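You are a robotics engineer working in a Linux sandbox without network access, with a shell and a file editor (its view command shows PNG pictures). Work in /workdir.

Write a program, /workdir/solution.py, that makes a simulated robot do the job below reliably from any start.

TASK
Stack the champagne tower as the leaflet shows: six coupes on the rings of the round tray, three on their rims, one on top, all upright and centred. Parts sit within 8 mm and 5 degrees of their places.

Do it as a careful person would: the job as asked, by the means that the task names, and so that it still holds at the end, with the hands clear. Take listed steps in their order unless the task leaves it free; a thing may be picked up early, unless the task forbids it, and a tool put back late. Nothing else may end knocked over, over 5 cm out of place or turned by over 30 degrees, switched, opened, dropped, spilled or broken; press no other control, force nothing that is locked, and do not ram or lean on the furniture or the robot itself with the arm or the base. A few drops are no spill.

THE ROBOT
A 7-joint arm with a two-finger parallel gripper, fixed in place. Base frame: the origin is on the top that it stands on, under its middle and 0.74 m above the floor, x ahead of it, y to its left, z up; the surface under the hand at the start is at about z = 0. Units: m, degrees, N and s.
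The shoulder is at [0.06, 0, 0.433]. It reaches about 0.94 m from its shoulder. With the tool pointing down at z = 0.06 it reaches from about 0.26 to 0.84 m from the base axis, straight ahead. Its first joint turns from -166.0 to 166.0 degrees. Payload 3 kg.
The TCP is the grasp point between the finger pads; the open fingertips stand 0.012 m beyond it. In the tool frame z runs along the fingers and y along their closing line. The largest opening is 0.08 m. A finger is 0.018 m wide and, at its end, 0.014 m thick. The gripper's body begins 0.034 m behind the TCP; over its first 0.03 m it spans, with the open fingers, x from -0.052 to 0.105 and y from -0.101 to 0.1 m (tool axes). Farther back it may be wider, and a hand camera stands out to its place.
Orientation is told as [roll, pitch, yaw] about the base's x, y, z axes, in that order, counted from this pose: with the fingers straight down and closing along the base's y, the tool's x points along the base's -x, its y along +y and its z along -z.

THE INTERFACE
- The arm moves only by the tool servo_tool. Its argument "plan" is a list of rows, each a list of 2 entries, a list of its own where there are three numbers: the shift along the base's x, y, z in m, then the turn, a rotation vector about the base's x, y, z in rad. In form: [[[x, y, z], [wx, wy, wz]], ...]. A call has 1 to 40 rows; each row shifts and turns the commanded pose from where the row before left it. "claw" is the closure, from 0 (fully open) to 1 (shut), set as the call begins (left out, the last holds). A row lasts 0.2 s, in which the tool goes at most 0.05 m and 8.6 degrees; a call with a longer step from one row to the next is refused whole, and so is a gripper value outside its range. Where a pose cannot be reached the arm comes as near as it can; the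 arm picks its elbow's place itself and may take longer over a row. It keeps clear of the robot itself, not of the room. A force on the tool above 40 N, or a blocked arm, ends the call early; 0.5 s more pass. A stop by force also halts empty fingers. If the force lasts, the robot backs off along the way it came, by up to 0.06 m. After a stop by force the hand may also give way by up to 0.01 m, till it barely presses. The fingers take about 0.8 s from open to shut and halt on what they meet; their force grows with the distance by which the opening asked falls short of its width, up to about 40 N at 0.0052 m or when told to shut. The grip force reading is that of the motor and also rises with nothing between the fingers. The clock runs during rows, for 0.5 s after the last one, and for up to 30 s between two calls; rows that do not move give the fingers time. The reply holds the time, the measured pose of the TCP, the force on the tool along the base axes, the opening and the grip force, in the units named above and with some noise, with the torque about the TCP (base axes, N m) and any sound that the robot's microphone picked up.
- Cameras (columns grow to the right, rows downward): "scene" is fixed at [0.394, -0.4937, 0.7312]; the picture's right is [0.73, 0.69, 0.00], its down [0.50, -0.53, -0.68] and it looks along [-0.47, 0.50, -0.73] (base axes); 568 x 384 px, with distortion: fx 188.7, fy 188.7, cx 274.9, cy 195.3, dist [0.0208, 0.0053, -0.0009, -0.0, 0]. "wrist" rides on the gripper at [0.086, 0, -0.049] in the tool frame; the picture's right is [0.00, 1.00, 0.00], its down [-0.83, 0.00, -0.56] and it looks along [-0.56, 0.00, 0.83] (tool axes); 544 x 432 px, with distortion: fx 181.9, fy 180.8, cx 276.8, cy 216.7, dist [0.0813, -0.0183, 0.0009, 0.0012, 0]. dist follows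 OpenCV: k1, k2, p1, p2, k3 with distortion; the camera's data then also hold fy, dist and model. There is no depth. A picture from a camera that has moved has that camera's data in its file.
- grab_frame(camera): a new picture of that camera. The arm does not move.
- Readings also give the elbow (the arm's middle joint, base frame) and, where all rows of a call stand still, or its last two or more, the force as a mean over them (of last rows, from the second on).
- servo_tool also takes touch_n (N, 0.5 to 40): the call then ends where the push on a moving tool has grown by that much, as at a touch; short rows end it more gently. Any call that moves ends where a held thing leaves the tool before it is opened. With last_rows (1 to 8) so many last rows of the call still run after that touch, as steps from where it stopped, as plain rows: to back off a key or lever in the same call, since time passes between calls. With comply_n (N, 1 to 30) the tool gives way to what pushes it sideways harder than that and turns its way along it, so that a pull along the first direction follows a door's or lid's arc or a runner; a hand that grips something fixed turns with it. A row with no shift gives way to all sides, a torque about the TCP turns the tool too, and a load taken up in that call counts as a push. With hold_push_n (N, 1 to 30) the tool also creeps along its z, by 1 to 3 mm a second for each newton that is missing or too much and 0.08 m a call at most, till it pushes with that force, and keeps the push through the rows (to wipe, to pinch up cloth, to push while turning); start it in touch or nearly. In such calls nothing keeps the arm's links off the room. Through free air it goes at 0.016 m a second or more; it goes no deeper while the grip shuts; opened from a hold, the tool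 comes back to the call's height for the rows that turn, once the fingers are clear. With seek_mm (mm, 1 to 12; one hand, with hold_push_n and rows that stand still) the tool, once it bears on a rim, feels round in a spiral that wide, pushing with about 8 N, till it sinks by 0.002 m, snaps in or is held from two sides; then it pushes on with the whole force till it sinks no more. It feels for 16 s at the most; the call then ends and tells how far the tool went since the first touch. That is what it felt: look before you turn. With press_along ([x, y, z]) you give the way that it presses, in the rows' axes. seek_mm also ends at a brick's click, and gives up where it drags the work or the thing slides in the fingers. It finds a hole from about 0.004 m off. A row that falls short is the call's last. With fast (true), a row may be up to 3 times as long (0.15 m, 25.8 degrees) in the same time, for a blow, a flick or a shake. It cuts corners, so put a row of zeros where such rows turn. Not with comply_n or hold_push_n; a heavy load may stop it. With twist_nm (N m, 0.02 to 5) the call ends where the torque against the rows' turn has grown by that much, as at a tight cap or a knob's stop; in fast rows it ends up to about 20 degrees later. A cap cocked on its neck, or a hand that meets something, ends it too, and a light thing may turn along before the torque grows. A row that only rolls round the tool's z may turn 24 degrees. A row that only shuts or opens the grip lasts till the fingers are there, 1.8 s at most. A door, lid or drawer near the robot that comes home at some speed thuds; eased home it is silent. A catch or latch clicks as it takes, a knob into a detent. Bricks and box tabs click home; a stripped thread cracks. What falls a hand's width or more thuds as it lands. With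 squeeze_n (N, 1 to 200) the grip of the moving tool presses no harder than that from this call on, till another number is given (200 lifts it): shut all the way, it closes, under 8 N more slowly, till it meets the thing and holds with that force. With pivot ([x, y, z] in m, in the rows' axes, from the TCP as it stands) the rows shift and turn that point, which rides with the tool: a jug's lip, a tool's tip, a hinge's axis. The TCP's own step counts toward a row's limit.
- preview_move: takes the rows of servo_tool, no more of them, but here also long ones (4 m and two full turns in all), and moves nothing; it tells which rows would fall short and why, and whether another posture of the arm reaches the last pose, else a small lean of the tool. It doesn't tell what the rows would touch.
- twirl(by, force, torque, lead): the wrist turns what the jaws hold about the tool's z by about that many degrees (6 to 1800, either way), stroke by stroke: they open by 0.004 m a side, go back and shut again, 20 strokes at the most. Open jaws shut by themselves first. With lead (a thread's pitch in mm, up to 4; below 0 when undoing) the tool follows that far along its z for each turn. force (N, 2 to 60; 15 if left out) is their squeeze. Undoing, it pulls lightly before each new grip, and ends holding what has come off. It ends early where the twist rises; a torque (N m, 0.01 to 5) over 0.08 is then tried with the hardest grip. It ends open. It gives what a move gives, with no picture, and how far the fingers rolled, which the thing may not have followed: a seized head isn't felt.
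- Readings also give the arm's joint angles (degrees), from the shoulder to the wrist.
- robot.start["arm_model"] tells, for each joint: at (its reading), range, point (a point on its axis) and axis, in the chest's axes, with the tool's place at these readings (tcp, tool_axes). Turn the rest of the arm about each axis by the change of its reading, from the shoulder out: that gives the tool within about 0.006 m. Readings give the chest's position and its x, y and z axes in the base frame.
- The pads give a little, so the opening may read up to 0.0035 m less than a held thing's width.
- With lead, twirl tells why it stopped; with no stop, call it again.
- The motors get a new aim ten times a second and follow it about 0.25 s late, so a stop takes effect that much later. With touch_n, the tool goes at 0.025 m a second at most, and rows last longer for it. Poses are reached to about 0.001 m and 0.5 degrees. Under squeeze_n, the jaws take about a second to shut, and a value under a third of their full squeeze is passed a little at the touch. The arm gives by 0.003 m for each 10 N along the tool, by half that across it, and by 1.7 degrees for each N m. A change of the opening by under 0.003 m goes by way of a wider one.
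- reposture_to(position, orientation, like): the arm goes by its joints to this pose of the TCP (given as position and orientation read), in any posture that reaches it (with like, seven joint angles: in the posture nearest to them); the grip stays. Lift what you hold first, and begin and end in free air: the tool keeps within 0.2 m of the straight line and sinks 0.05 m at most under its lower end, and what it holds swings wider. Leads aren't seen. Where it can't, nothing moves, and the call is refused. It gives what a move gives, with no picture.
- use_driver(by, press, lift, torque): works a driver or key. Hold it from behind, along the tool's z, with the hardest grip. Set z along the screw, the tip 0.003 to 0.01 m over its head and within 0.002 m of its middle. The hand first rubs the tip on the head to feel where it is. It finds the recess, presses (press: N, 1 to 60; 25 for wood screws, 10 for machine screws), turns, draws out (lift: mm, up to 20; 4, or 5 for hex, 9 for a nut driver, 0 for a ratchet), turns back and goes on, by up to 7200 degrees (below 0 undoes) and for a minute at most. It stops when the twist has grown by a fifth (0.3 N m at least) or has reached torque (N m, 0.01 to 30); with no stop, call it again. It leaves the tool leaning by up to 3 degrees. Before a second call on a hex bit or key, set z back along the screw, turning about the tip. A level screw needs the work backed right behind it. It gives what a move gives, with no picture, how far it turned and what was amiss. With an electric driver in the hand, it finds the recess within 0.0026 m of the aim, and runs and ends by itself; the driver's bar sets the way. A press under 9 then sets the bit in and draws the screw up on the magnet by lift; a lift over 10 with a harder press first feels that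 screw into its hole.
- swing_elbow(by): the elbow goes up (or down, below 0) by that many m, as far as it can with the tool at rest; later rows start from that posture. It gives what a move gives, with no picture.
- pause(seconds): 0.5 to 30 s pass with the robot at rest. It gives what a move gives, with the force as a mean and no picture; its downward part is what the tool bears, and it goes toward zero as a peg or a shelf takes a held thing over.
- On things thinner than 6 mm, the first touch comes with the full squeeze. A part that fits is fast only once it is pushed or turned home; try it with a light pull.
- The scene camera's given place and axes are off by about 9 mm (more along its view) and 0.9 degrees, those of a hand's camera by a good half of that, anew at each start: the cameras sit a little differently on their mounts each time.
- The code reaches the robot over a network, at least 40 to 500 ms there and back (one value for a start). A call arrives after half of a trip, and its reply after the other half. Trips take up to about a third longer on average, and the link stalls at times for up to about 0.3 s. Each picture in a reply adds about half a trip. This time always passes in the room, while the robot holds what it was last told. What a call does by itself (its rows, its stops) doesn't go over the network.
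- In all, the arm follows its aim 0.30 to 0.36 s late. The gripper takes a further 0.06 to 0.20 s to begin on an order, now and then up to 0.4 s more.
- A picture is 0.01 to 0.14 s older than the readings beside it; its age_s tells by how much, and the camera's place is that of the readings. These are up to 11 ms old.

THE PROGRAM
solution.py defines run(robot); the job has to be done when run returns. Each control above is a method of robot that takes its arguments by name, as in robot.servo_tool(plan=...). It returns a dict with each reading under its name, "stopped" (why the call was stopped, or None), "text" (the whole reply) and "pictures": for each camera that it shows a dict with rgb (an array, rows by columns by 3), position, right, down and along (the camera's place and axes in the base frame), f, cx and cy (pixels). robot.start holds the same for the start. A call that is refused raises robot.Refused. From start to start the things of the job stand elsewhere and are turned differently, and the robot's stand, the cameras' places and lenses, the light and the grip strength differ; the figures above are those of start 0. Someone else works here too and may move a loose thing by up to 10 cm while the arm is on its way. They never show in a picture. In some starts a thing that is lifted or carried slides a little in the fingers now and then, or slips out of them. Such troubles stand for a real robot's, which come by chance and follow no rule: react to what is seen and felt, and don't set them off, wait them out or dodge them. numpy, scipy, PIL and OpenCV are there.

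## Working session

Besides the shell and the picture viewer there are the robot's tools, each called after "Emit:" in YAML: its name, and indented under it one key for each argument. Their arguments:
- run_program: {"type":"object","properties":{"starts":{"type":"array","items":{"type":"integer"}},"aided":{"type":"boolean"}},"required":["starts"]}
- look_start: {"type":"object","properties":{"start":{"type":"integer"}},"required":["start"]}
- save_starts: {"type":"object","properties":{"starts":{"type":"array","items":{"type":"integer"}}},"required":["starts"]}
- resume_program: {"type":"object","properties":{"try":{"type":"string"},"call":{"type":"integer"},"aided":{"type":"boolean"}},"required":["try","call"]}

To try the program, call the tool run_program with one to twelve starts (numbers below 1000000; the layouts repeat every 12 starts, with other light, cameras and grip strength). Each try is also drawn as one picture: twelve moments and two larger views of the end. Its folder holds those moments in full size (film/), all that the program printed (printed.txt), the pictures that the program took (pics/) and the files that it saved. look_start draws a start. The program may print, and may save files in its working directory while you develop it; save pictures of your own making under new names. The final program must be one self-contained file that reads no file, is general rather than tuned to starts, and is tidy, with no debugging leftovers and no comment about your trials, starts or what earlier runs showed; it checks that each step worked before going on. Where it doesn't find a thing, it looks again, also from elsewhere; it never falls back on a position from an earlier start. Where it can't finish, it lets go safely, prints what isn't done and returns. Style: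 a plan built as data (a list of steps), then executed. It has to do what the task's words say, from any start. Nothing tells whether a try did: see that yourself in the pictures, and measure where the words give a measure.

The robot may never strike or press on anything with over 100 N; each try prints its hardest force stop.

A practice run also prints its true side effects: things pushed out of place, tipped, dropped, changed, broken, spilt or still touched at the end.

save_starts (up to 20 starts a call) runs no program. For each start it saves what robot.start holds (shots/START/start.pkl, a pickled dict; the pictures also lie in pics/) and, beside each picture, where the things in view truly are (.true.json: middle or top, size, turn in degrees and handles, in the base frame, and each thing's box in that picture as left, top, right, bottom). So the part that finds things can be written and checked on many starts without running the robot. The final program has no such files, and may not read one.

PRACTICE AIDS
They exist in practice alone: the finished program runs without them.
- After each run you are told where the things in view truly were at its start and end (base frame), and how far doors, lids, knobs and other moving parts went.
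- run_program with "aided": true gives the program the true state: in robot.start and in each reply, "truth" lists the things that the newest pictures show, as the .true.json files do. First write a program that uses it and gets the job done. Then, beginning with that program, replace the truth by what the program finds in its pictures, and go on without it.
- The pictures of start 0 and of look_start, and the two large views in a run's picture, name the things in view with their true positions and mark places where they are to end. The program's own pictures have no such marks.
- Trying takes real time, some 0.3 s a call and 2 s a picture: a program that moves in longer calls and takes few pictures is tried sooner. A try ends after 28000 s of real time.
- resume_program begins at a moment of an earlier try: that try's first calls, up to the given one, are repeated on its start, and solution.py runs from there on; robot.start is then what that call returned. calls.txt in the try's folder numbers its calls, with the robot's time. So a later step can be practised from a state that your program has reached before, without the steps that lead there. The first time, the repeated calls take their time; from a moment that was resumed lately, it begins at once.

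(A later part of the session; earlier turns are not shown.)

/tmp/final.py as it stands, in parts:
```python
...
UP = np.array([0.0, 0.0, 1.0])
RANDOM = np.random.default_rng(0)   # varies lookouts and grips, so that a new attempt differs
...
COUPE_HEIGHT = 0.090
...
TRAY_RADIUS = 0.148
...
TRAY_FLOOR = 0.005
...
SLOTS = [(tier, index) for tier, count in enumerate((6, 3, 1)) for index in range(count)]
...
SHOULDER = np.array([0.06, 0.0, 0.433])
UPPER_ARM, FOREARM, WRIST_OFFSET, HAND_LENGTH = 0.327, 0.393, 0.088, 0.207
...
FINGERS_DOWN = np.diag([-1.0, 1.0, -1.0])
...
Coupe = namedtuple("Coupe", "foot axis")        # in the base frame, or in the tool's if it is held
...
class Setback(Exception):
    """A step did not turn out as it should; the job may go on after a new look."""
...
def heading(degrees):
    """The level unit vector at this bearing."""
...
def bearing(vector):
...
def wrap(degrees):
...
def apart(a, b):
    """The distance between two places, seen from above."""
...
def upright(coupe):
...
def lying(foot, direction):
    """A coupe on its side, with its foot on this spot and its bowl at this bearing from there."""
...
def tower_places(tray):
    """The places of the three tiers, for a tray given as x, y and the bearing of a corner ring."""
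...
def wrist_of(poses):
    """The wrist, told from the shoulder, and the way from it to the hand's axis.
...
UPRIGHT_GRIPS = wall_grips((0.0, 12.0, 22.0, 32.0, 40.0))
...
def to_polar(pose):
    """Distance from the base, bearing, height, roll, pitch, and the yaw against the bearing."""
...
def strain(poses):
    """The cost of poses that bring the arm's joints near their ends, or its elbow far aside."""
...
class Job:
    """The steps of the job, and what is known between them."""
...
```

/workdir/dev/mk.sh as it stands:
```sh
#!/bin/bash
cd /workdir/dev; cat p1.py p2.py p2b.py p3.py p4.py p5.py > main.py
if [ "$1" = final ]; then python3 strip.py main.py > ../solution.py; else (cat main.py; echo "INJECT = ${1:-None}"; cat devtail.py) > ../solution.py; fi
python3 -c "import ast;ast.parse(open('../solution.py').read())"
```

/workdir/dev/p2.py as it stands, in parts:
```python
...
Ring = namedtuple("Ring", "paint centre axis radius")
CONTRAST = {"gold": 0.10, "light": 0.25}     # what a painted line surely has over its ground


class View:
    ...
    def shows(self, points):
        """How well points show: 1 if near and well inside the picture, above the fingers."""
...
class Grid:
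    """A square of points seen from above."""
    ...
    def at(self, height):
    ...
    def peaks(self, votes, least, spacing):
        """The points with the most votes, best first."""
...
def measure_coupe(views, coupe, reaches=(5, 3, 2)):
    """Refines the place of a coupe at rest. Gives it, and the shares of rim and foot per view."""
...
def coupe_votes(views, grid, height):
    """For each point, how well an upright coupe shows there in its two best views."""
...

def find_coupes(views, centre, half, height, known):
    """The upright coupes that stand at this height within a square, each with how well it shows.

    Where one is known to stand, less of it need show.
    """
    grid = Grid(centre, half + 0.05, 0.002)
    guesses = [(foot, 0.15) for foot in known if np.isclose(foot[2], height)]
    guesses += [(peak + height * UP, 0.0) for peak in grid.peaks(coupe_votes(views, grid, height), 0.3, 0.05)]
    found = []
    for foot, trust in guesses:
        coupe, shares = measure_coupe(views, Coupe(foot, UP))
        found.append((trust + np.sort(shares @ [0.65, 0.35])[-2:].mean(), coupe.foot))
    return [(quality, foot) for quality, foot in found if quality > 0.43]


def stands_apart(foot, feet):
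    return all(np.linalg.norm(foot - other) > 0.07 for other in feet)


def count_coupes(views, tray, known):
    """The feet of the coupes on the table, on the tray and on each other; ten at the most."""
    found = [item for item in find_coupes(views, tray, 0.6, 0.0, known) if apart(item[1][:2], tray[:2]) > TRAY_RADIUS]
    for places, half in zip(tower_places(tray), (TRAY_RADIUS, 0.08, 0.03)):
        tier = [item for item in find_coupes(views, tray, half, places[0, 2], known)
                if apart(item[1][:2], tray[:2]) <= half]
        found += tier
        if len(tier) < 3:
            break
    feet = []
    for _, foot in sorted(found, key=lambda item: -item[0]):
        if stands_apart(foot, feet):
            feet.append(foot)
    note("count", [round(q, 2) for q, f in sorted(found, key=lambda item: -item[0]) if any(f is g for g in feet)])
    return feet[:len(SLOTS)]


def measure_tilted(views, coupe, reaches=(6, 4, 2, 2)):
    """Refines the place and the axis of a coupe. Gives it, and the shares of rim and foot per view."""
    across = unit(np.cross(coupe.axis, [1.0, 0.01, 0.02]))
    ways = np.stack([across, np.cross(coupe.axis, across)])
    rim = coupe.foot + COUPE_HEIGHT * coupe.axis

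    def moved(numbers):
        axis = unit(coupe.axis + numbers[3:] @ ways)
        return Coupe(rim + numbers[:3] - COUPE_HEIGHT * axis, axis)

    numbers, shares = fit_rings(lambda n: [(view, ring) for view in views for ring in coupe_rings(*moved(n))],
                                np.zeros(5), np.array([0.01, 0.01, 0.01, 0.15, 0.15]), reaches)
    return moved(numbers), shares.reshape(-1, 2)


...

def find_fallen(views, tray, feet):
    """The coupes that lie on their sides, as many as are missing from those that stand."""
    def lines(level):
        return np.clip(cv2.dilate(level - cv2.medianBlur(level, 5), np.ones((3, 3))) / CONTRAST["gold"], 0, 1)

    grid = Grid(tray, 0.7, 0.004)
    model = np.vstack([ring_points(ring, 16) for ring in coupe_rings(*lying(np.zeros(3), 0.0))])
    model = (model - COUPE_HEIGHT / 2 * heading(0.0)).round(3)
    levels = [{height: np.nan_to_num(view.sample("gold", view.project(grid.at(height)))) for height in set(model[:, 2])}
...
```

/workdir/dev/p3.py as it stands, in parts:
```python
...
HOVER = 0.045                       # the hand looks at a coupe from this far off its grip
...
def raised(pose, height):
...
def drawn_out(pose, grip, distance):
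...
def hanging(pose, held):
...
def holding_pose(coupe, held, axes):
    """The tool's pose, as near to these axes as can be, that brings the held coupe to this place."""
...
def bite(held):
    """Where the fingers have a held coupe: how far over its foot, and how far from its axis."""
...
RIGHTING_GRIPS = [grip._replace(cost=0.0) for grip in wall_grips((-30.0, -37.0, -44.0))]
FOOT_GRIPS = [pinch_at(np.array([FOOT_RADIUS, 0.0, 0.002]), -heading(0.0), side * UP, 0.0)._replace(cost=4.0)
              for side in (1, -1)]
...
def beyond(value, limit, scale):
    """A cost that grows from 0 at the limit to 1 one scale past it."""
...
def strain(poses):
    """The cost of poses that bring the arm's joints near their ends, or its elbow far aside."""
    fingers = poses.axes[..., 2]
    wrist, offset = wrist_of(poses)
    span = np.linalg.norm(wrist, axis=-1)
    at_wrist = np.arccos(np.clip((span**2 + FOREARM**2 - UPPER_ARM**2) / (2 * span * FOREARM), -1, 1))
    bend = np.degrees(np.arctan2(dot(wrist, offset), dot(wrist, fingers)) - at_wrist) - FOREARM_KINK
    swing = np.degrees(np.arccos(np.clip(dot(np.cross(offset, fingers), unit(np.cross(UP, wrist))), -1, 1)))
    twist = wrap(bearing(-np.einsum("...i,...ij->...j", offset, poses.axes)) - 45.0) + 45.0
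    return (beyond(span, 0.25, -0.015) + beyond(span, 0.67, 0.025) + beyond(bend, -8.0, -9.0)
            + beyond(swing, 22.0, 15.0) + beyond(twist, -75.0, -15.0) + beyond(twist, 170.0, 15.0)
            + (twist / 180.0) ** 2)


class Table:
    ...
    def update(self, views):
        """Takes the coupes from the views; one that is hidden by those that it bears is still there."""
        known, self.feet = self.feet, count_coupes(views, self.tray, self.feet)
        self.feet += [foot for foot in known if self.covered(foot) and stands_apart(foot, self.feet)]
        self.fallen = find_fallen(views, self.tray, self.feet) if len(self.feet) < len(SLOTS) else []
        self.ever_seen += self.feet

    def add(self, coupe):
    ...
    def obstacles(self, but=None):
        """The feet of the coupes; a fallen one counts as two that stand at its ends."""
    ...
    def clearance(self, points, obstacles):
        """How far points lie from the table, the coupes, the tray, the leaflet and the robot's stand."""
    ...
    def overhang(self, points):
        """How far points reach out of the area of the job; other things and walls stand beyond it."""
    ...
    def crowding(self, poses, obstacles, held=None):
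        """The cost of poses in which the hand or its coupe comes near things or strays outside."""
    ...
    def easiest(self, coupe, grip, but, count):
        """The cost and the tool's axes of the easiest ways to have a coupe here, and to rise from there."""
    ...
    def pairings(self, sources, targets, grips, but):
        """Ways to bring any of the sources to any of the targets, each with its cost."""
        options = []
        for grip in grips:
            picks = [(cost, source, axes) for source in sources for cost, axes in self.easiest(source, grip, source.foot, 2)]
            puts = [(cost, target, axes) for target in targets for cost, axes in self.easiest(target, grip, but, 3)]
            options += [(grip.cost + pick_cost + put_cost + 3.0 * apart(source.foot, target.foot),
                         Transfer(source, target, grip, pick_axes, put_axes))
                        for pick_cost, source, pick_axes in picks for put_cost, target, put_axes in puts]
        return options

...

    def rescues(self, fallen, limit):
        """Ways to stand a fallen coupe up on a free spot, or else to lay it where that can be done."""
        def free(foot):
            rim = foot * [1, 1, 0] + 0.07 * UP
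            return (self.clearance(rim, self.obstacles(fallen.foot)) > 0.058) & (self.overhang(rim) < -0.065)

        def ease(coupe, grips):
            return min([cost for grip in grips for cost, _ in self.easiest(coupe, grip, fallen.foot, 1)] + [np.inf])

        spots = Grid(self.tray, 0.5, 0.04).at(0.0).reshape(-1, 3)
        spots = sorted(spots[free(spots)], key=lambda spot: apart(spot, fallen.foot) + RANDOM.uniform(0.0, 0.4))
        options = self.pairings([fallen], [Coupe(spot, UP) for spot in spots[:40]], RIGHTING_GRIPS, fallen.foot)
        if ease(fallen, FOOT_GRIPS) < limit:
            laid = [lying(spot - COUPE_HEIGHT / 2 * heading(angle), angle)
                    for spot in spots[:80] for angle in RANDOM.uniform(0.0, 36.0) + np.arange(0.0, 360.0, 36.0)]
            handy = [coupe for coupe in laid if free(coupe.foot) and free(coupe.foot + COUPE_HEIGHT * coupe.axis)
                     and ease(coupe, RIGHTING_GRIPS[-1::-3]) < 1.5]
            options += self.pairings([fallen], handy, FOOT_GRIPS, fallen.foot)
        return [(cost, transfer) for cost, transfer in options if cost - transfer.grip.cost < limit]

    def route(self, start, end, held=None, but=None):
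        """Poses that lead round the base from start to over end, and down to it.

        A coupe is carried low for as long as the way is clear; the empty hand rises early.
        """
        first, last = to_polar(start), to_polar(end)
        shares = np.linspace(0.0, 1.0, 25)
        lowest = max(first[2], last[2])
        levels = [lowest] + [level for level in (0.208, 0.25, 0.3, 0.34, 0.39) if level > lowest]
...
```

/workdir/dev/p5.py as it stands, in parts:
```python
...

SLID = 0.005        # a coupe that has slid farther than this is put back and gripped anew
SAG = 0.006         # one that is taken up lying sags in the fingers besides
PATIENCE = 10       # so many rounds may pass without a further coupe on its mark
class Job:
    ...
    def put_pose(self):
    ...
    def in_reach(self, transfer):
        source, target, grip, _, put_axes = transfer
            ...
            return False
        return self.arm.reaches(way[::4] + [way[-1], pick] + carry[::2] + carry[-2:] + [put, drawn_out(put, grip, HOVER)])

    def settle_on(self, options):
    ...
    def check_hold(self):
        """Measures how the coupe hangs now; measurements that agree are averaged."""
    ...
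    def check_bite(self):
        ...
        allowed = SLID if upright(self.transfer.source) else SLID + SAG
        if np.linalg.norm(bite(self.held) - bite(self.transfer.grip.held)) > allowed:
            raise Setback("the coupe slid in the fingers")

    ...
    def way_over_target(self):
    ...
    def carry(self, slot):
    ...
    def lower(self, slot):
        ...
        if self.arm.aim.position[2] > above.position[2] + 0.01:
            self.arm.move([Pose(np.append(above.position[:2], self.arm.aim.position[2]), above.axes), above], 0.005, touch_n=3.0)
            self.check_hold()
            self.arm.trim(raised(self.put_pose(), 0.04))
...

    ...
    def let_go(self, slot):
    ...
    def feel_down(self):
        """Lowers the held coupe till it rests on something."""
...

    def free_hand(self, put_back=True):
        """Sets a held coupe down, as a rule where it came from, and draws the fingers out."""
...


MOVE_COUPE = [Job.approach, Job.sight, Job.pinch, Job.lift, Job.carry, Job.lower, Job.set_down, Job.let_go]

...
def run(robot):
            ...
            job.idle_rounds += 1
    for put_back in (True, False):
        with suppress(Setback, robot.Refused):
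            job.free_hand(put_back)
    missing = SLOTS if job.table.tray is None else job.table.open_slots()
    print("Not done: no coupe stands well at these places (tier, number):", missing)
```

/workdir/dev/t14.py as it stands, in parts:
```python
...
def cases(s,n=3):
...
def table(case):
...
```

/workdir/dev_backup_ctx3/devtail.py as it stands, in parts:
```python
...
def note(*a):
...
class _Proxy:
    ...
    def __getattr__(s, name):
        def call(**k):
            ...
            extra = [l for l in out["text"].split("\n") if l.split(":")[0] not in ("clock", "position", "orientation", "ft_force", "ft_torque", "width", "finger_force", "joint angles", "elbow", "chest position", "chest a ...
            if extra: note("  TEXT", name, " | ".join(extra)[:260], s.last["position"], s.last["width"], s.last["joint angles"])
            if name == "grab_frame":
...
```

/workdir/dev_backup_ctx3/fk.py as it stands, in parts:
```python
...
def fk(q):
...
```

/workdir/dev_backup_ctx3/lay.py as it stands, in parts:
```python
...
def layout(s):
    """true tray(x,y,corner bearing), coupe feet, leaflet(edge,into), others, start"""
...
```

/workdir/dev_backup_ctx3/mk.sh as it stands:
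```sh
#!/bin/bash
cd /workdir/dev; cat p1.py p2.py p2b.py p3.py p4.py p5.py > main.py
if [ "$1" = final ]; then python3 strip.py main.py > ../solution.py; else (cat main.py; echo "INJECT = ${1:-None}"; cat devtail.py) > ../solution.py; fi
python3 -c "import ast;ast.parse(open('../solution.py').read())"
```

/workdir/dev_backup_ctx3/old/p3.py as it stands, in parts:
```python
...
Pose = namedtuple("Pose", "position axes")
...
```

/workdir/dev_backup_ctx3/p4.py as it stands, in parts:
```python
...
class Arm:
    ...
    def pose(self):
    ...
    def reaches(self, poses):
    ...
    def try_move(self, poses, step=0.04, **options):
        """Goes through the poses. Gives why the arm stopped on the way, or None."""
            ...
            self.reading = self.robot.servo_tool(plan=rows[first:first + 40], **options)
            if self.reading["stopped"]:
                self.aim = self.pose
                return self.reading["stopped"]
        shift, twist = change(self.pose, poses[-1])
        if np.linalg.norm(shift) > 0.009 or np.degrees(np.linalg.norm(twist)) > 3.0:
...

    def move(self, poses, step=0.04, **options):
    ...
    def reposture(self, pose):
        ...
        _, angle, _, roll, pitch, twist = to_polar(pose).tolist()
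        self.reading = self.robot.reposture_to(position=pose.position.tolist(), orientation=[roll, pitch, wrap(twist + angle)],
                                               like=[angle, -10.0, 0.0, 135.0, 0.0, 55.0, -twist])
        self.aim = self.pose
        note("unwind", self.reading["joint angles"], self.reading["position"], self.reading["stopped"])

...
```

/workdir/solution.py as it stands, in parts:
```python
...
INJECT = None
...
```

```bash
cd /workdir; grep "^#43[234]" runs/019_start108/log.txt | cut -c1-400; grep "^#19[0-9]" runs/019_start108/log.txt | cut -c1-260; ls runs/019_start108/film; sed -n 432,436p runs/019_start108/calls.txt; cd dev; python3 - <<'EOF'
from fk import *
import re
np.set_printoptions(precision=3,suppress=True)
for l in open('../runs/019_start108/log.txt'):
    if 'leant' in l:
        q=np.array(re.findall(r'\(([^()]*)\)',l)[-1].split(),float); P,pts=fk(q)
        print(q,P.position,to_polar(P)); print(np.array(pts)[3:]); print(wrist_of(P)[0]+SHOULDER, strain(P))
EOF
```

```text
#432  PIC wrist t 918.3 (0.4146 0.2457 0.0881) (-6.5 6.5 -173.3) 0.0044 q (27 31 15 144 53 -7 -201)
#432 hold [0.412 0.2893 0.0639] tilt 87.32 slid [ 0.609 -0.1899] moved 2.922 [[0.5167 1. ]] 0.0044
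#433  TEXT servo_tool the forearm leant on something, up to 41 N | stops so far: 1 | stopped in row 11: the arm was blocked; the commanded pose is now the measured one (0.3381 0.2555 0.0867) 0.0044 (43.1 35 17.2 142.7 88.3 -19.9 -160.7)
#433 SETBACK stopped in row 11: the arm was blocked; the commanded pose is now the measured one (0.3381 0.2555 0.0867) 0.0044
#434  TEXT servo_tool the forearm leant on something, up to 21 N | stops so far: 1 (0.4134 0.2449 0.0823) 0.0041 (19.3 33.4 18.6 148.3 29.3 -12 -182.8)
#190  PIC wrist t 322.4 (0.411 0.2743 0.1152) (10 0.1 7.9) 0.0038 q (21 26 16 146 21 4 6)
#190 hold [0.407 0.3125 0.076 ] tilt 0.4394 slid [-1.3876 0.2124] moved 1.497 [[0.8667 0.95 ]] 0.0038
#192  PIC wrist t 324.7 (0.433 0.1802 0.1159) (9.9 -0.4 18.7) 0.0029 q (3 24 20 150 15 6 -12)
#192 hold [0.4241 0.2117 0.0558] tilt 10.81 slid [12.3 5.2] moved 23.82 [[0.8333 0.9667]] 0.0029
#192 SETBACK the coupe slid in the fingers (0.433 0.1802 0.1159) 0.0029
#194  TEXT servo_tool stopped in row 1: the held thing left the tool; the commanded pose is now the measured one (0.4106 0.2682 0.1228) 0.0002 (-8.4 31.9 41.8 149.2 28.4 -3.1 -8.9)
#199  TEXT swing_elbow out of reach, approached as far as the arm can: row 1 (0.4107 0.2514 0.1195) 0.0219 (8.6 26.8 29.1 143.8 72.4 5.7 -45.7)
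00_0s.png
01_34s.png
02_88s.png
03_126s.png
04_179s.png
05_282s.png
06_401s.png
07_651s.png
08_771s.png
09_908s.png
10_1124s.png
11_1305s.png
432 918.5 s grab_frame
433 921.6 s servo_tool
434 925.0 s servo_tool
435 925.3 s grab_frame
436 926.9 s servo_tool
[  43.1   35.    17.2  142.7   88.3  -19.9 -160.7] [0.338 0.256 0.086] [ 0.377 42.623  0.086 -6.989  8.367 85.635]
[[0.223 0.186 0.647]
 [0.226 0.31  0.274]
 [0.226 0.31  0.274]
 [0.319 0.259 0.184]]
[0.246 0.194 0.282] 0.2661554153922149
[  19.3   33.4   18.6  148.3   29.3  -12.  -182.8] [0.413 0.245 0.082] [  0.43   34.774   0.082  -8.383   7.089 152.314]
[[0.277 0.104 0.654]
 [0.304 0.205 0.275]
 [0.304 0.205 0.275]
 [0.403 0.229 0.18 ]]
[0.316 0.169 0.271] 0.9408574213520381
```

```bash
cd /workdir; for s in 0 7; do grep "pinch\|hold\|TRUE\|stand\|touch" runs/018_start$s/log.txt | sed -n 1,14p | cut -c1-150; done; for s in 103 107 108; do  echo $s; grep "pinch\|hold\|stand\|touch" runs/019_start$s/log.txt | sed -n 1,7p | cut -c1-150; done; grep -l leant runs/01[3-9]*/log.txt
```

```text
#14  TRUE (0.279 -0.27 0.045) 0 (0 0.09)
#20 pinch [ 0.001 -0.0011 -0.0007] 0.005 40.2 (0.4 -0.1 -0.5)
#22  TRUE (0.278 -0.271 0.075) 1 (0.03 0.121)
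#22 hold [ 0.2784 -0.271 0.0766] tilt 2.367 slid [-1.9107 -1.8614] moved 2.368 [[0.7667 0.5 ]] 0.005
#24  TRUE (0.203 -0.047 0.076) 1 (0.03 0.122)
#24 hold [ 0.2037 -0.0479 0.0784] tilt 1.083 slid [-2.7 -1.7] moved 2.598 [[0.8833 0.5167]] 0.005
#26  TRUE (0.202 -0.05 0.06) 1 (0.014 0.106)
#26 hold [ 0.2024 -0.0502 0.0625] tilt 0.8326 slid [-2.7 -1.9] moved 1.171 [[0.8833 0.5667]] 0.005
#28 touch stopped in row 10: the force on the tool changed by as much [-0. 0.0004 0.0021] (-0.6 0.8 0.9) 0.005
#31  TRUE (0.2 -0.049 0.05) 0 (0.005 0.095)
#31 stand [ 0.2008 -0.0493 0.005 ] [ 0.0006 -0.0008 0. ] [[0.8167 0.6167]]
#34  TRUE (0.43 0.185 0.045) 0 (0 0.09)
#37 pinch [-0.0003 -0.0011 0.0013] 0.0043 39.6 (1.3 0.3 1.1)
#39  TRUE (0.427 0.184 0.072) 3 (0.025 0.119)
#16  TRUE (0.185 -0.269 0.045) 0 (0 0.09)
#20 pinch [-0.0007 0.0006 0.0004] 0.0044 41.1 (-0.7 -0.7 -0.7)
#22  TRUE (0.183 -0.268 0.075) 2 (0.029 0.121)
#22 hold [ 0.1835 -0.2682 0.0753] tilt 2.555 slid [ 0.8 -3.2] moved 2.632 [[0.8167 0.4167]] 0.0044
#24  TRUE (0.189 -0.037 0.076) 1 (0.03 0.122)
#24 hold [ 0.1888 -0.0389 0.0769] tilt 5.459 slid [ 2. -3.4] moved 4.656 [[0.85 0.6 ]] 0.0043
#26  TRUE (0.189 -0.034 0.062) 4 (0.013 0.111)
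#26 hold [ 0.1891 -0.0366 0.0628] tilt 0.5656 slid [ 2. -3.5] moved 0.827 [[0.8 0.55]] 0.0043
#30 touch stopped in row 10: the force on the tool changed by as much [0.0003 0.0003 0.0029] (0 0.3 -0.7) 0.0043
#33  TRUE (0.19 -0.034 0.05) 0 (0.005 0.095)
#33 stand [ 0.1899 -0.0368 0.005 ] [-0.0005 0.0021 0. ] [[0.7167 0.4167]]
#37  TRUE (0.421 0.189 0.045) 0 (0 0.09)
#41 pinch [-0.0004 0.0001 0.0004] 0.0051 41.6 (1.3 -1.5 0.8)
#43  TRUE (0.42 0.191 0.075) 1 (0.03 0.121)
103
#21 pinch [ 0.0012 0.0003 -0.0009] 0.005 33.4 (0.9 -0.2 -0.2)
#23 hold [ 0.1868 -0.2668 0.0757] tilt 2.871 slid [-0.3 -3.8] moved 1.379 [[0.7833 0.5833]] 0.005
#25 hold [ 0.1898 -0.0382 0.0796] tilt 0.2568 slid [-2.4 -3. ] moved 2.248 [[0.8667 0.5833]] 0.005
#27 hold [ 0.1911 -0.038 0.0643] tilt 0.04701 slid [-2.7 -3.2] moved 1.487 [[0.8667 0.5833]] 0.005
#31 touch stopped in row 10: the force on the tool changed by as much [-0.0018 0.0008 0.0014] (0.7 -0.2 -0.1) 0.005
#35 stand [ 0.1903 -0.0368 0.005 ] [-0.0027 0. 0. ] [[0.7167 0.5667]]
#45 pinch [-0.0001 0.0007 0.0002] 0.0053 33.7 (0.3 0.3 0.2)
107
#32 pinch [-0.0006 -0.0007 -0.0001] 0.0052 30 (0.7 1.2 0.6)
#34 hold [0.3119 0.1579 0.0763] tilt 0.9522 slid [-0.3959 -0.4851] moved 1.682 [[0.8167 0.4833]] 0.0052
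#36 hold [ 0.2075 -0.0559 0.0774] tilt 0.8758 slid [-2.5 -1.2] moved 2.593 [[0.8667 0.5167]] 0.0052
#38 hold [ 0.2072 -0.0566 0.0627] tilt 0.4878 slid [-2.6 -1. ] moved 1.507 [[0.8833 0.5667]] 0.0052
#41 touch stopped in row 11: the force on the tool changed by as much [ 0.0002 -0.0004 0.0018] (0 -0.2 0) 0.0052
#44 stand [ 0.2085 -0.0557 0.005 ] [ 0.0003 -0.0011 0. ] [[0.8333 0.6333]]
#51 pinch [ 0.0009 0.0013 -0.0003] 0.0043 30.3 (0.5 -0.4 0.2)
108
#21 pinch [ 0.0009 -0.0001 0.0009] 0.0056 22.6 (-0.2 0 -0.2)
#23 hold [ 0.2812 -0.2683 0.0758] tilt 6.079 slid [ 4.2 -4.8] moved 5.556 [[0.8 0.4833]] 0.0056
#25 hold [ 0.2805 -0.2686 0.072 ] tilt 0.4451 slid [ 3.7 -4.8] moved 0.9673 [[0.7667 0.5333]] 0.0056
#44 pinch [-0.0003 -0.001 0.0005] 0.0053 23 (-0.2 -0.3 -0.7)
#46 hold [ 0.271 -0.2635 0.0599] tilt 1.994 slid [16.9 -1.1] moved 16.8 [[0.7 0.55]] 0.0028
#48 hold [ 0.2777 -0.263 0.0712] tilt 0.7361 slid [16. -2.4] moved 1.337 [[0.6833 0.55 ]] 0.0027
#70 pinch [-0.0011 -0.0009 -0.0001] 0.005 23.4 (0 0.5 0.5)
runs/014_start7/log.txt
runs/017_start41/log.txt
runs/019_start108/log.txt
```

```bash
cd /workdir/dev; cat > t21.py <<'EOF'
from fk import *
from lay import layout
import re,glob,sys
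np.set_printoptions(precision=2,suppress=True,linewidth=170)
LAY={s:layout(s) for s in range(12)}
rows=[]
for f in sorted(sum((glob.glob(f'../runs/{a}_*/log.txt') for a in sys.argv[1:]),[])):
    s=int(re.search(r'start(\d+)',f).group(1)); tray,feet,leaf,_,_=LAY[s%12]
    if leaf is None: leaf=LAY[2][2]
    win=np.cross(UP,leaf[1]); mid=leaf[0]
    for l in open(f):
        m=re.search(r'^#(\d+)  PIC wrist t \S+ \((.*?)\) \((.*?)\) \S+ q \((.*?)\)',l)
        if m:
            q=np.array(m.group(4).split(),float); P,pts=fk(q); w=pts[4]; e=pts[3]
            wr,off=wrist_of(P); f_=P.axes[:,2]; span=np.linalg.norm(wr)
            bend=np.degrees(np.arctan2(wr@off,wr@f_)-np.arccos(np.clip((span**2+FOREARM**2-UPPER_ARM**2)/(2*span*FOREARM),-1,1)))-12
            rows.append((s,int(m.group(1)),(w-mid)@win,(w-mid)@leaf[1],(e-mid)@win,P.position[2],bend,*q))
R=np.array(rows)
for name,k in (('wrist->window',2),('wrist->back',3),('elbow->window',4)):
    print(name); print(R[np.argsort(-R[:,k])[:6]])
low=R[R[:,5]<.33]
for lo in range(-20,40,5):
    m=(low[:,6]>=lo)&(low[:,6]<lo+5)
    if m.any(): print(lo,m.sum(),np.percentile(np.abs(low[m,11]),[50,90,100]))
EOF
python3 t21.py 017 018 019
```

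```text
wrist->window
[[  7.   257.     0.32  -0.18   0.18   0.12  11.11  39.    25.     9.   142.    27.    13.   -24.  ]
 [  7.   250.     0.31  -0.17   0.17   0.14  13.28  37.    22.     9.   143.    25.    15.   -23.  ]
 [  7.   282.     0.3   -0.14   0.16   0.12   7.96  30.    27.    12.   140.    22.     9.    -2.  ]
 [  0.   222.     0.29  -0.27   0.17   0.12   0.03  38.    20.    19.   156.    50.     4.   -39.  ]
 [  7.   276.     0.29  -0.14   0.15   0.14   9.87  29.    24.    12.   142.    22.    11.    -3.  ]
 [103.   270.     0.29  -0.24   0.16   0.12  10.91  29.    20.    23.   154.    29.    13.     0.  ]]
wrist->back
[[ 39.   256.    -0.01   0.01  -0.26   0.38  78.64   4.    29.    -9.    84.    23.    82.    46.  ]
 [100.   300.    -0.06   0.    -0.29   0.39  88.02  -1.    21.    -6.    94.     2.    88.    -1.  ]
 [ 37.   273.    -0.03  -0.    -0.28   0.39  78.6  -60.    29.    10.    84.    15.    80.    51.  ]
 [ 44.   312.    -0.06  -0.01  -0.3    0.39  83.11  -3.    19.    -3.    97.    11.    84.    22.  ]
 [ 40.   251.     0.01  -0.01  -0.27   0.39  78.96 -10.    29.    13.    84.    13.    80.    52.  ]
 [  2.   466.    -0.08  -0.01  -0.29   0.39  88.05 -56.    21.     0.    94.     0.    88.     0.  ]]
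elbow->window
[[  43.     67.      0.18   -0.16    0.34    0.11   13.83  107.     61.    -69.    156.     97.     87.    -16.  ]
 [  43.     26.      0.04   -0.2     0.33    0.2    52.07  102.     63.    -88.    172.     56.     79.    -74.  ]
 [  43.     29.      0.18   -0.04    0.33    0.11   32.74   86.     63.    -66.    136.     84.     88.    -19.  ]
 [  43.     64.      0.04   -0.21    0.33    0.21   52.49  102.     62.    -89.    173.     55.     78.    -74.  ]
 [  43.     98.      0.03   -0.21    0.28    0.21   50.78  106.     48.   -100.    173.     57.     78.     -5.  ]
 [  43.    102.      0.04   -0.19    0.26    0.1    23.54   72.     44.    -59.    165.     76.     63.    -17.  ]]
-15 3 [31.  31.8 32. ]
-10 9 [ 74.  111.8 115. ]
-5 20 [27.  65.3 81. ]
0 83 [21. 63. 79.]
5 164 [19. 53. 79.]
10 249 [14.  43.4 97. ]
15 154 [16.  40.7 69. ]
20 183 [15.  37.8 76. ]
25 329 [13. 29. 49.]
30 226 [ 9. 32. 84.]
35 250 [ 7. 26. 51.]
```

```bash
cd /workdir/dev; python3 - <<'EOF'
def rep(a,b):
    global s
    assert s.count(a)==1,(s.count(a),a)
    s=s.replace(a,b)
s=open('p3.py').read()
rep('''beyond(bend, -8.0, -9.0)''','''beyond(bend, 5.0, -12.0)''')
rep('''(twist / 180.0) ** 2)''','''(twist / 140.0) ** 2)''')
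rep('''find_fallen(views, self.tray, self.feet) if len(self.feet) < len(SLOTS) else []''','''find_fallen(views, self.tray, self.feet, self.fallen) if len(self.feet) < len(SLOTS) else []''')
rep('''            picks = [(cost, source, axes) for source in sources for cost, axes in self.easiest(source, grip, source.foot, 2)]
''','''            picks = [(cost, source, axes)
                     for source in sources for cost, axes in self.easiest(source, grip, source.foot, 2)]
''')
a=s.index('    def rescues(self'); b=s.index('    def route(self')
s=s[:a]+'''    def vacant(self, feet, but=None):
        """Whether there is room for a coupe on these spots of the table."""
        rims = feet * [1, 1, 0] + 0.07 * UP
        return (self.clearance(rims, self.obstacles(but)) > 0.058) & (self.overhang(rims) < -0.065)

    def refuge(self, pose, held, source):
        """Where a coupe that hangs loosely is set down soonest: on a spot close by, or where it stood."""
        foot = hanging(pose, held).foot
        spots = Grid(foot, 0.16, 0.02).at(0.0).reshape(-1, 3)
        spots = spots[self.vacant(spots) & (apart(spots, foot) < apart(source.foot, foot) - 0.03)]
        first = holding_pose(Coupe(np.zeros(3), UP), held, pose.axes)
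        poses = Pose(first.position + spots, np.broadcast_to(first.axes, (len(spots), 3, 3)))
        spots = spots[self.crowding(poses, self.obstacles()) + strain(poses) < 2.0]
        return Coupe(spots[apart(spots, foot).argmin()], UP) if len(spots) and upright(source) else None

    def rescues(self, fallen, limit):
        """Ways to stand a fallen coupe up on a free spot, or else to lay it where that can be done."""
        def ease(coupe, grips):
            return min([cost for grip in grips for cost, _ in self.easiest(coupe, grip, fallen.foot, 1)] + [np.inf])

        def handy(coupe):
            ends = np.array([coupe.foot, coupe.foot + COUPE_HEIGHT * coupe.axis])
            return self.vacant(ends, fallen.foot).all() and ease(coupe, RIGHTING_GRIPS[2::3]) < 1.5

        spots = Grid(self.tray, 0.5, 0.04).at(0.0).reshape(-1, 3)
        spots = spots[self.vacant(spots, fallen.foot)]
        spots = spots[np.argsort(apart(spots, fallen.foot) + RANDOM.uniform(0.0, 0.4, len(spots)))]
        options = self.pairings([fallen], [Coupe(spot, UP) for spot in spots[:40]], RIGHTING_GRIPS, fallen.foot)
        if ease(fallen, FOOT_GRIPS) < limit:
            laid = [lying(spot - COUPE_HEIGHT / 2 * heading(angle), angle)
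                    for spot in spots[:80] for angle in RANDOM.uniform(0.0, 36.0) + np.arange(0.0, 360.0, 36.0)]
            options += self.pairings([fallen], list(filter(handy, laid)), FOOT_GRIPS, fallen.foot)
        return [(cost, transfer) for cost, transfer in options if cost - transfer.grip.cost < limit]

'''+s[b:]
rep('''        """Where a coupe that hangs loosely is set down soonest: on a spot close by, or where it stood."""''','''        """A free spot for a held coupe that is nearer than the place it came from, or None."""''')
open('p3.py','w').write(s)

s=open('p2.py').read()
rep('''def find_fallen(views, tray, feet):''','''def find_fallen(views, tray, feet, known):''')
a=s.index('''    found = []
    for peak in grid.peaks(votes.max(axis=0), 0.4''')
s=s[:a]+'''    guesses, found = [(coupe, TRUST) for coupe in known], []
    for peak in grid.peaks(votes.max(axis=0), 0.35, 0.07)[:6]:
        angle = angles[votes[:, apart(grid.flat, peak) < grid.step / 2].argmax()]
        guesses.append((lying(peak - COUPE_HEIGHT / 2 * heading(angle), angle), 0.0))
    for guess, trust in guesses:
        coupe, shares = measure_tilted(views, guess)
        floor = TRAY_FLOOR if apart(coupe.foot[:2], tray[:2]) < TRAY_RADIUS else 0.0
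        found.append((trust + np.sort(shares @ [0.65, 0.35])[-3:].mean(),
                      lying(np.append(coupe.foot[:2], floor), bearing(coupe.axis))))
    note("fallen", [(q, c.foot + 0.045 * c.axis, bearing(c.axis)) for q, c in sorted(found, key=lambda item: -item[0])[:3]])
    return best_apart(found, 0.47)[:len(SLOTS) - len(feet)]
'''
rep('''def stands_apart(foot, feet):
    return all(np.linalg.norm(foot - other) > 0.07 for other in feet)
''','''def stands_apart(foot, feet):
    return all(np.linalg.norm(foot - other) > 0.07 for other in feet)


def best_apart(found, least):
    """The coupes that show well enough, best first, each only once."""
    coupes = []
    for quality, coupe in sorted(found, key=lambda item: -item[0]):
        if quality > least and stands_apart(coupe.foot, [other.foot for other in coupes]):
            coupes.append(coupe)
    return coupes
''')
a=s.index('def find_coupes('); b=s.index('def stands_apart(')
s=s[:a]+'''def find_coupes(views, centre, half, height, known):
    """What may be upright coupes at this height within a square, each with how well it shows."""
    grid = Grid(centre, half + 0.05, 0.002)
    guesses = [(foot, TRUST) for foot in known if np.isclose(foot[2], height)]
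    guesses += [(peak + height * UP, 0.0) for peak in grid.peaks(coupe_votes(views, grid, height), 0.3, 0.05)]
    found = []
    for foot, trust in guesses:
        coupe, shares = measure_coupe(views, Coupe(foot, UP))
        found.append((trust + np.sort(shares @ [0.65, 0.35])[-2:].mean(), coupe))
    return found


'''+s[b:]
a=s.index('def count_coupes('); b=s.index('def measure_tilted(')
s=s[:a]+'''def count_coupes(views, tray, known):
    """The feet of the coupes on the table, on the tray and on each other; ten at the most."""
    def off_middle(item):
        return apart(item[1].foot[:2], tray[:2])

    found = [item for item in find_coupes(views, tray, 0.6, 0.0, known) if off_middle(item) > TRAY_RADIUS]
    for places, half in zip(tower_places(tray), (TRAY_RADIUS, 0.08, 0.03)):
        tier = [item for item in find_coupes(views, tray, half, places[0, 2], known) if off_middle(item) <= half]
        found += tier
        if len(best_apart(tier, 0.43)) < 2:
            break
    note("count", [round(q, 2) for q, f in sorted(found, key=lambda item: -item[0]) if any(f is g for g in best_apart(found, 0.43))])
    return [coupe.foot for coupe in best_apart(found, 0.43)[:len(SLOTS)]]


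'''+s[b:]
rep('''CONTRAST = {"gold": 0.10, "light": 0.25}     # what a painted line surely has over its ground
''','''CONTRAST = {"gold": 0.10, "light": 0.25}    # what a painted line surely has over its ground
TRUST = 0.15                                # so much less of a coupe need show where one is known to be
''')
open('p2.py','w').write(s)

s=open('p4.py').read()
rep('''            if self.reading["stopped"]:
                self.aim = self.pose
                return self.reading["stopped"]
''','''            if self.reading["stopped"] or "leant on" in self.reading["text"]:
                self.aim = self.pose
                return self.reading["stopped"] or "the arm touched something"
''')
rep('''        self.reading = self.robot.reposture_to(position=pose.position.tolist(), orientation=[roll, pitch, wrap(twist + angle)],
''','''        self.reading = self.robot.reposture_to(position=pose.position.tolist(),
                                               orientation=[roll, pitch, wrap(twist + angle)],
''')
open('p4.py','w').write(s)

s=open('p5.py').read()
rep('''SLID = 0.005        # a coupe that has slid farther than this is put back and gripped anew
SAG = 0.006 ''','''SLID = 0.006        # a coupe that has slid farther than this is set down and gripped anew
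SAG = 0.004 ''')
rep('''        if np.linalg.norm(bite(self.held) - bite(self.transfer.grip.held)) > allowed:''','''        if (bite(self.held) - bite(self.transfer.grip.held)).max() > allowed:''')
rep('''            self.arm.move([Pose(np.append(above.position[:2], self.arm.aim.position[2]), above.axes), above], 0.005, touch_n=3.0)
''','''            over = raised(above, self.arm.aim.position[2] - above.position[2])
            self.arm.move([over, above], 0.005, touch_n=3.0)
''')
rep('''        return self.arm.reaches(way[::4] + [way[-1], pick] + carry[::2] + carry[-2:] + [put, drawn_out(put, grip, HOVER)])
''','''        return self.arm.reaches([*way[::4], way[-1], pick, *carry[::2], *carry[-2:], put, drawn_out(put, grip, HOVER)])
''')
a=s.index('    def free_hand('); b=s.index('MOVE_COUPE = ')
s=s[:a]+'''    def take_to_safety(self):
        """Brings the held coupe to just over a free spot close by, or over the place it came from."""
        spot = self.table.refuge(self.arm.aim, self.held, self.transfer.source)
        note("refuge", spot)
        if spot is None:
            self.transfer = self.transfer._replace(target=self.transfer.source, put_axes=self.transfer.pick_axes)
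        else:
            self.transfer = self.transfer._replace(source=spot, target=spot, pick_axes=self.arm.aim.axes,
                                                   put_axes=self.arm.aim.axes)
        self.arm.move(self.way_over_target(), 0.02)
        with suppress(Setback):
            self.check_hold()
        self.arm.try_move([raised(self.put_pose(), 0.012)], 0.004, touch_n=3.0)

    def free_hand(self, at_once=False):
        """Sets a held coupe down and draws the fingers out."""
        if self.transfer is None:
            return
        if self.held is not None and self.arm.gripping and not at_once:
            self.take_to_safety()
        if self.held is not None and self.arm.gripping:
            self.feel_down()
        self.let_go(None)
        self.table.add(self.transfer.source)
        self.transfer = None


'''+s[b:]
rep('''    for put_back in (True, False):
        with suppress(Setback, robot.Refused):
            job.free_hand(put_back)
''','''    for at_once in (False, True):
        with suppress(Setback, robot.Refused):
            job.free_hand(at_once)
''')
open('p5.py','w').write(s)
EOF
./mk.sh; (python3 t4.py 0 1 2 3 4 5 > o1.txt &  python3 t4.py 6 7 8 9 10 11 > o2.txt; wait); cat o1.txt o2.txt; cat t12.py | head -40
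```

```text
0 5.0/40/0.12/100% 2.8/22/0.25/92% 1.7/22/0.21/15% 0.8/12/0.21/92% 1.2/0/0.21/84% 1.1/0/0.21/92% 2.7/32/0.21/34% 1.3/12/0.25/42% 1.2/0/0.25/50% 1.6/12/0.30/34% win 0.42 6.1
1 0.4/0/0.12/100% 0.9/0/0.21/69% 0.9/0/0.21/92% 0.8/0/0.21/92% 1.3/0/0.21/73% 1.3/12/0.21/15% 1.3/0/0.21/42% 1.6/0/0.25/57% 1.9/22/0.30/53% 5.0/22/0.30/50% win 0.40 6.1
2 0.8/0/0.12/100% 0.9/0/0.21/80% 0.8/0/0.21/92% 0.9/0/0.21/92% 1.2/0/0.21/15% 1.3/0/0.21/92% 1.0/12/0.21/46% 1.3/0/0.25/50% 1.4/0/0.25/50% 1.3/0/0.30/30% win 0.43 5.6
3 0.7/0/0.12/100% 0.8/0/0.21/88% 0.8/0/0.21/92% 0.7/0/0.21/88% 1.1/0/0.21/73% 1.3/0/0.21/88% 1.2/0/0.21/34% 2.1/22/0.25/50% 2.7/12/0.25/53% 2.5/32/0.30/57% win 0.41 6.3
4 0.7/0/0.12/100% 1.0/0/0.21/15% 1.1/0/0.21/80% 0.7/0/0.21/92% 1.1/0/0.21/65% 1.4/0/0.21/88% 1.2/0/0.21/34% 1.9/12/0.25/46% 2.7/22/0.30/53% 3.2/22/0.30/42% win 0.43 5.6
5 0.7/0/0.12/100% 0.9/0/0.21/92% 0.8/0/0.21/92% 0.7/0/0.21/92% 1.0/0/0.21/23% 1.0/0/0.21/88% 1.3/0/0.21/38% 1.4/0/0.25/53% 2.4/12/0.25/50% 2.5/22/0.30/57% win 0.41 6.2
6 0.8/0/0.12/100% 1.0/0/0.21/92% 0.7/0/0.21/92% 0.7/0/0.21/92% 1.0/0/0.21/80% 1.3/0/0.21/88% 1.0/0/0.21/61% 1.3/0/0.25/46% 1.6/12/0.30/26% 3.3/22/0.30/42% win 0.44 6.2
7 8.8/40/0.12/100% 2.7/32/0.21/92% 1.9/22/0.21/92% 1.0/0/0.21/65% 1.3/12/0.21/50% 1.0/0/0.21/92% 2.9/32/0.21/11% 1.4/12/0.25/46% 1.4/0/0.25/53% 2.3/12/0.30/38% win 0.44 6.1
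8 0.8/0/0.12/100% 1.1/0/0.21/80% 0.9/0/0.21/92% 0.9/0/0.21/92% 1.2/12/0.21/15% 1.2/0/0.21/88% 1.2/0/0.21/34% 1.5/22/0.25/42% 2.4/22/0.30/34% 3.5/22/0.30/53% win 0.43 5.7
9 0.7/0/0.12/100% 0.9/0/0.21/76% 0.9/0/0.21/92% 0.9/0/0.21/92% 1.2/0/0.21/11% 1.2/0/0.21/88% 1.0/0/0.21/57% 1.2/0/0.25/42% 1.6/12/0.30/26% 4.3/22/0.30/42% win 0.43 6.3
10 0.7/0/0.12/100% 1.0/0/0.21/92% 0.8/0/0.21/92% 0.8/0/0.21/88% 1.1/0/0.21/73% 1.3/0/0.21/76% 1.3/0/0.21/34% 1.5/12/0.21/57% 1.6/0/0.25/61% 2.1/22/0.30/57% win 0.44 5.8
11 4.7/40/0.12/100% 1.4/22/0.21/92% 1.3/12/0.21/88% 1.2/12/0.21/92% 1.3/12/0.21/88% 1.1/0/0.21/92% 2.4/32/0.21/34% 1.2/12/0.25/23% 1.1/0/0.25/46% 1.7/12/0.30/11% win 0.43 6.2
import sys,glob,json,time,pickle,os,re
import main
from main import *
from cam import load
main.note=lambda *a:0
np.set_printoptions(precision=3,suppress=True,linewidth=170)
def pics(run,cam='wrist'): return sorted(f[:-4] for f in glob.glob(f'../runs/{run}/pics/*_{cam}.png'))
def setup(run):
    P=pics(run)[1:]; fn=f'cache_{run}.pkl'
    if not os.path.exists(fn):
        V=[View(load(p)) for p in P[:5]]
        tray,sc=spot_tray(V[2],V[2].position,0.3); tray,m,sh=calibrate(V,tray); pickle.dump((tray,m),open(fn,'wb'))
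    tray,m=pickle.load(open(fn,'rb'))
    return tray,[View(load(p)).mounted(m) for p in P]
if __name__=='__main__':
  for run,sl in (('014_start1',slice(-12,-8)),('014_start1',slice(-8,None)),('014_start3',slice(-12,-8)),('013_start29',slice(-12,-8)),('013_start29',slice(-8,None))):
    tray,V=setup(run); V=V[sl]; t=time.time()
    g,A,vt=find_fallen(V,tray,[]); print(run,round(time.time()-t,1))
    best=vt.max(0)
    for p in g.peaks(best,0.1,0.05)[:5]:
        ix=np.argwhere(apart(g.flat,p)<1e-5)[0]; a=A[vt[:,ix[0],ix[1]].argmax()]
        c,sh=measure_coupe(V,lying(p,a)); c2,sh2=measure_tilted(V,c,(3,2))
        print('  ',round(best[tuple(ix)],2),c.foot+.045*c.axis,round(bearing(c.axis)),np.sort(sh@[.65,.35])[::-1][:4],'|',c2.foot+.045*c2.axis,round(np.degrees(np.arccos(c2.axis[2]))),np.sort(sh2@[.65,.35])[::-1][:4])
```

```bash
cd /workdir/dev; cat >> devtail.py <<'EOF'
if INJECT:
    _bite = Job.check_bite
    def _bite2(self):
        _bite(self)
        self.bites = getattr(self, "bites", 0) + 1
        if -self.bites in INJECT:
            note("INJECT slide"); raise Setback("injected slide")
    Job.check_bite = _bite2
EOF
sed -i 's/        if extra: note("  TEXT"/        extra = [l for l in extra if not l.startswith(("stops so far", "hardest"))]\n        if extra: note("  TEXT"/' devtail.py
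./mk.sh "(7,-3,-6,-17,-22)"; python3 - <<'EOF'
import sys; sys.path.insert(0,'/workdir/dev')
from t14 import *
T,c=table(cases(1)[10]); T.fallen=[]
g=UPRIGHT_GRIPS[0]
for foot,src in ((np.array([.62,-.25,.03]),np.array([.8,-.3,0])),(np.array([.8,-.3,.03]),np.array([.8,-.3,0])),(np.array([.46,-.3,.12]),np.array([.1,-.3,0]))):
    p=holding_pose(Coupe(foot,UP),g.held,FINGERS_DOWN); print(T.refuge(p,g.held,Coupe(src,UP)))
EOF
```

```text
Coupe(foot=array([ 0.7 , -0.33,  0.  ]), axis=array([0., 0., 1.]))
None
Coupe(foot=array([ 0.3 , -0.42,  0.  ]), axis=array([0., 0., 1.]))Traceback (most recent call last):
  File "<string>", line 1, in <module>
    import ast;ast.parse(open('../solution.py').read())
               ~~~~~~~~~^^^^^^^^^^^^^^^^^^^^^^^^^^^^^^^
    return compile(source, filename, mode, flags,
                   _feature_version=feature_version, optimize=optimize)
  File "<unknown>", line 1287
    if name == "grab_frame":
IndentationError: unexpected indent
```

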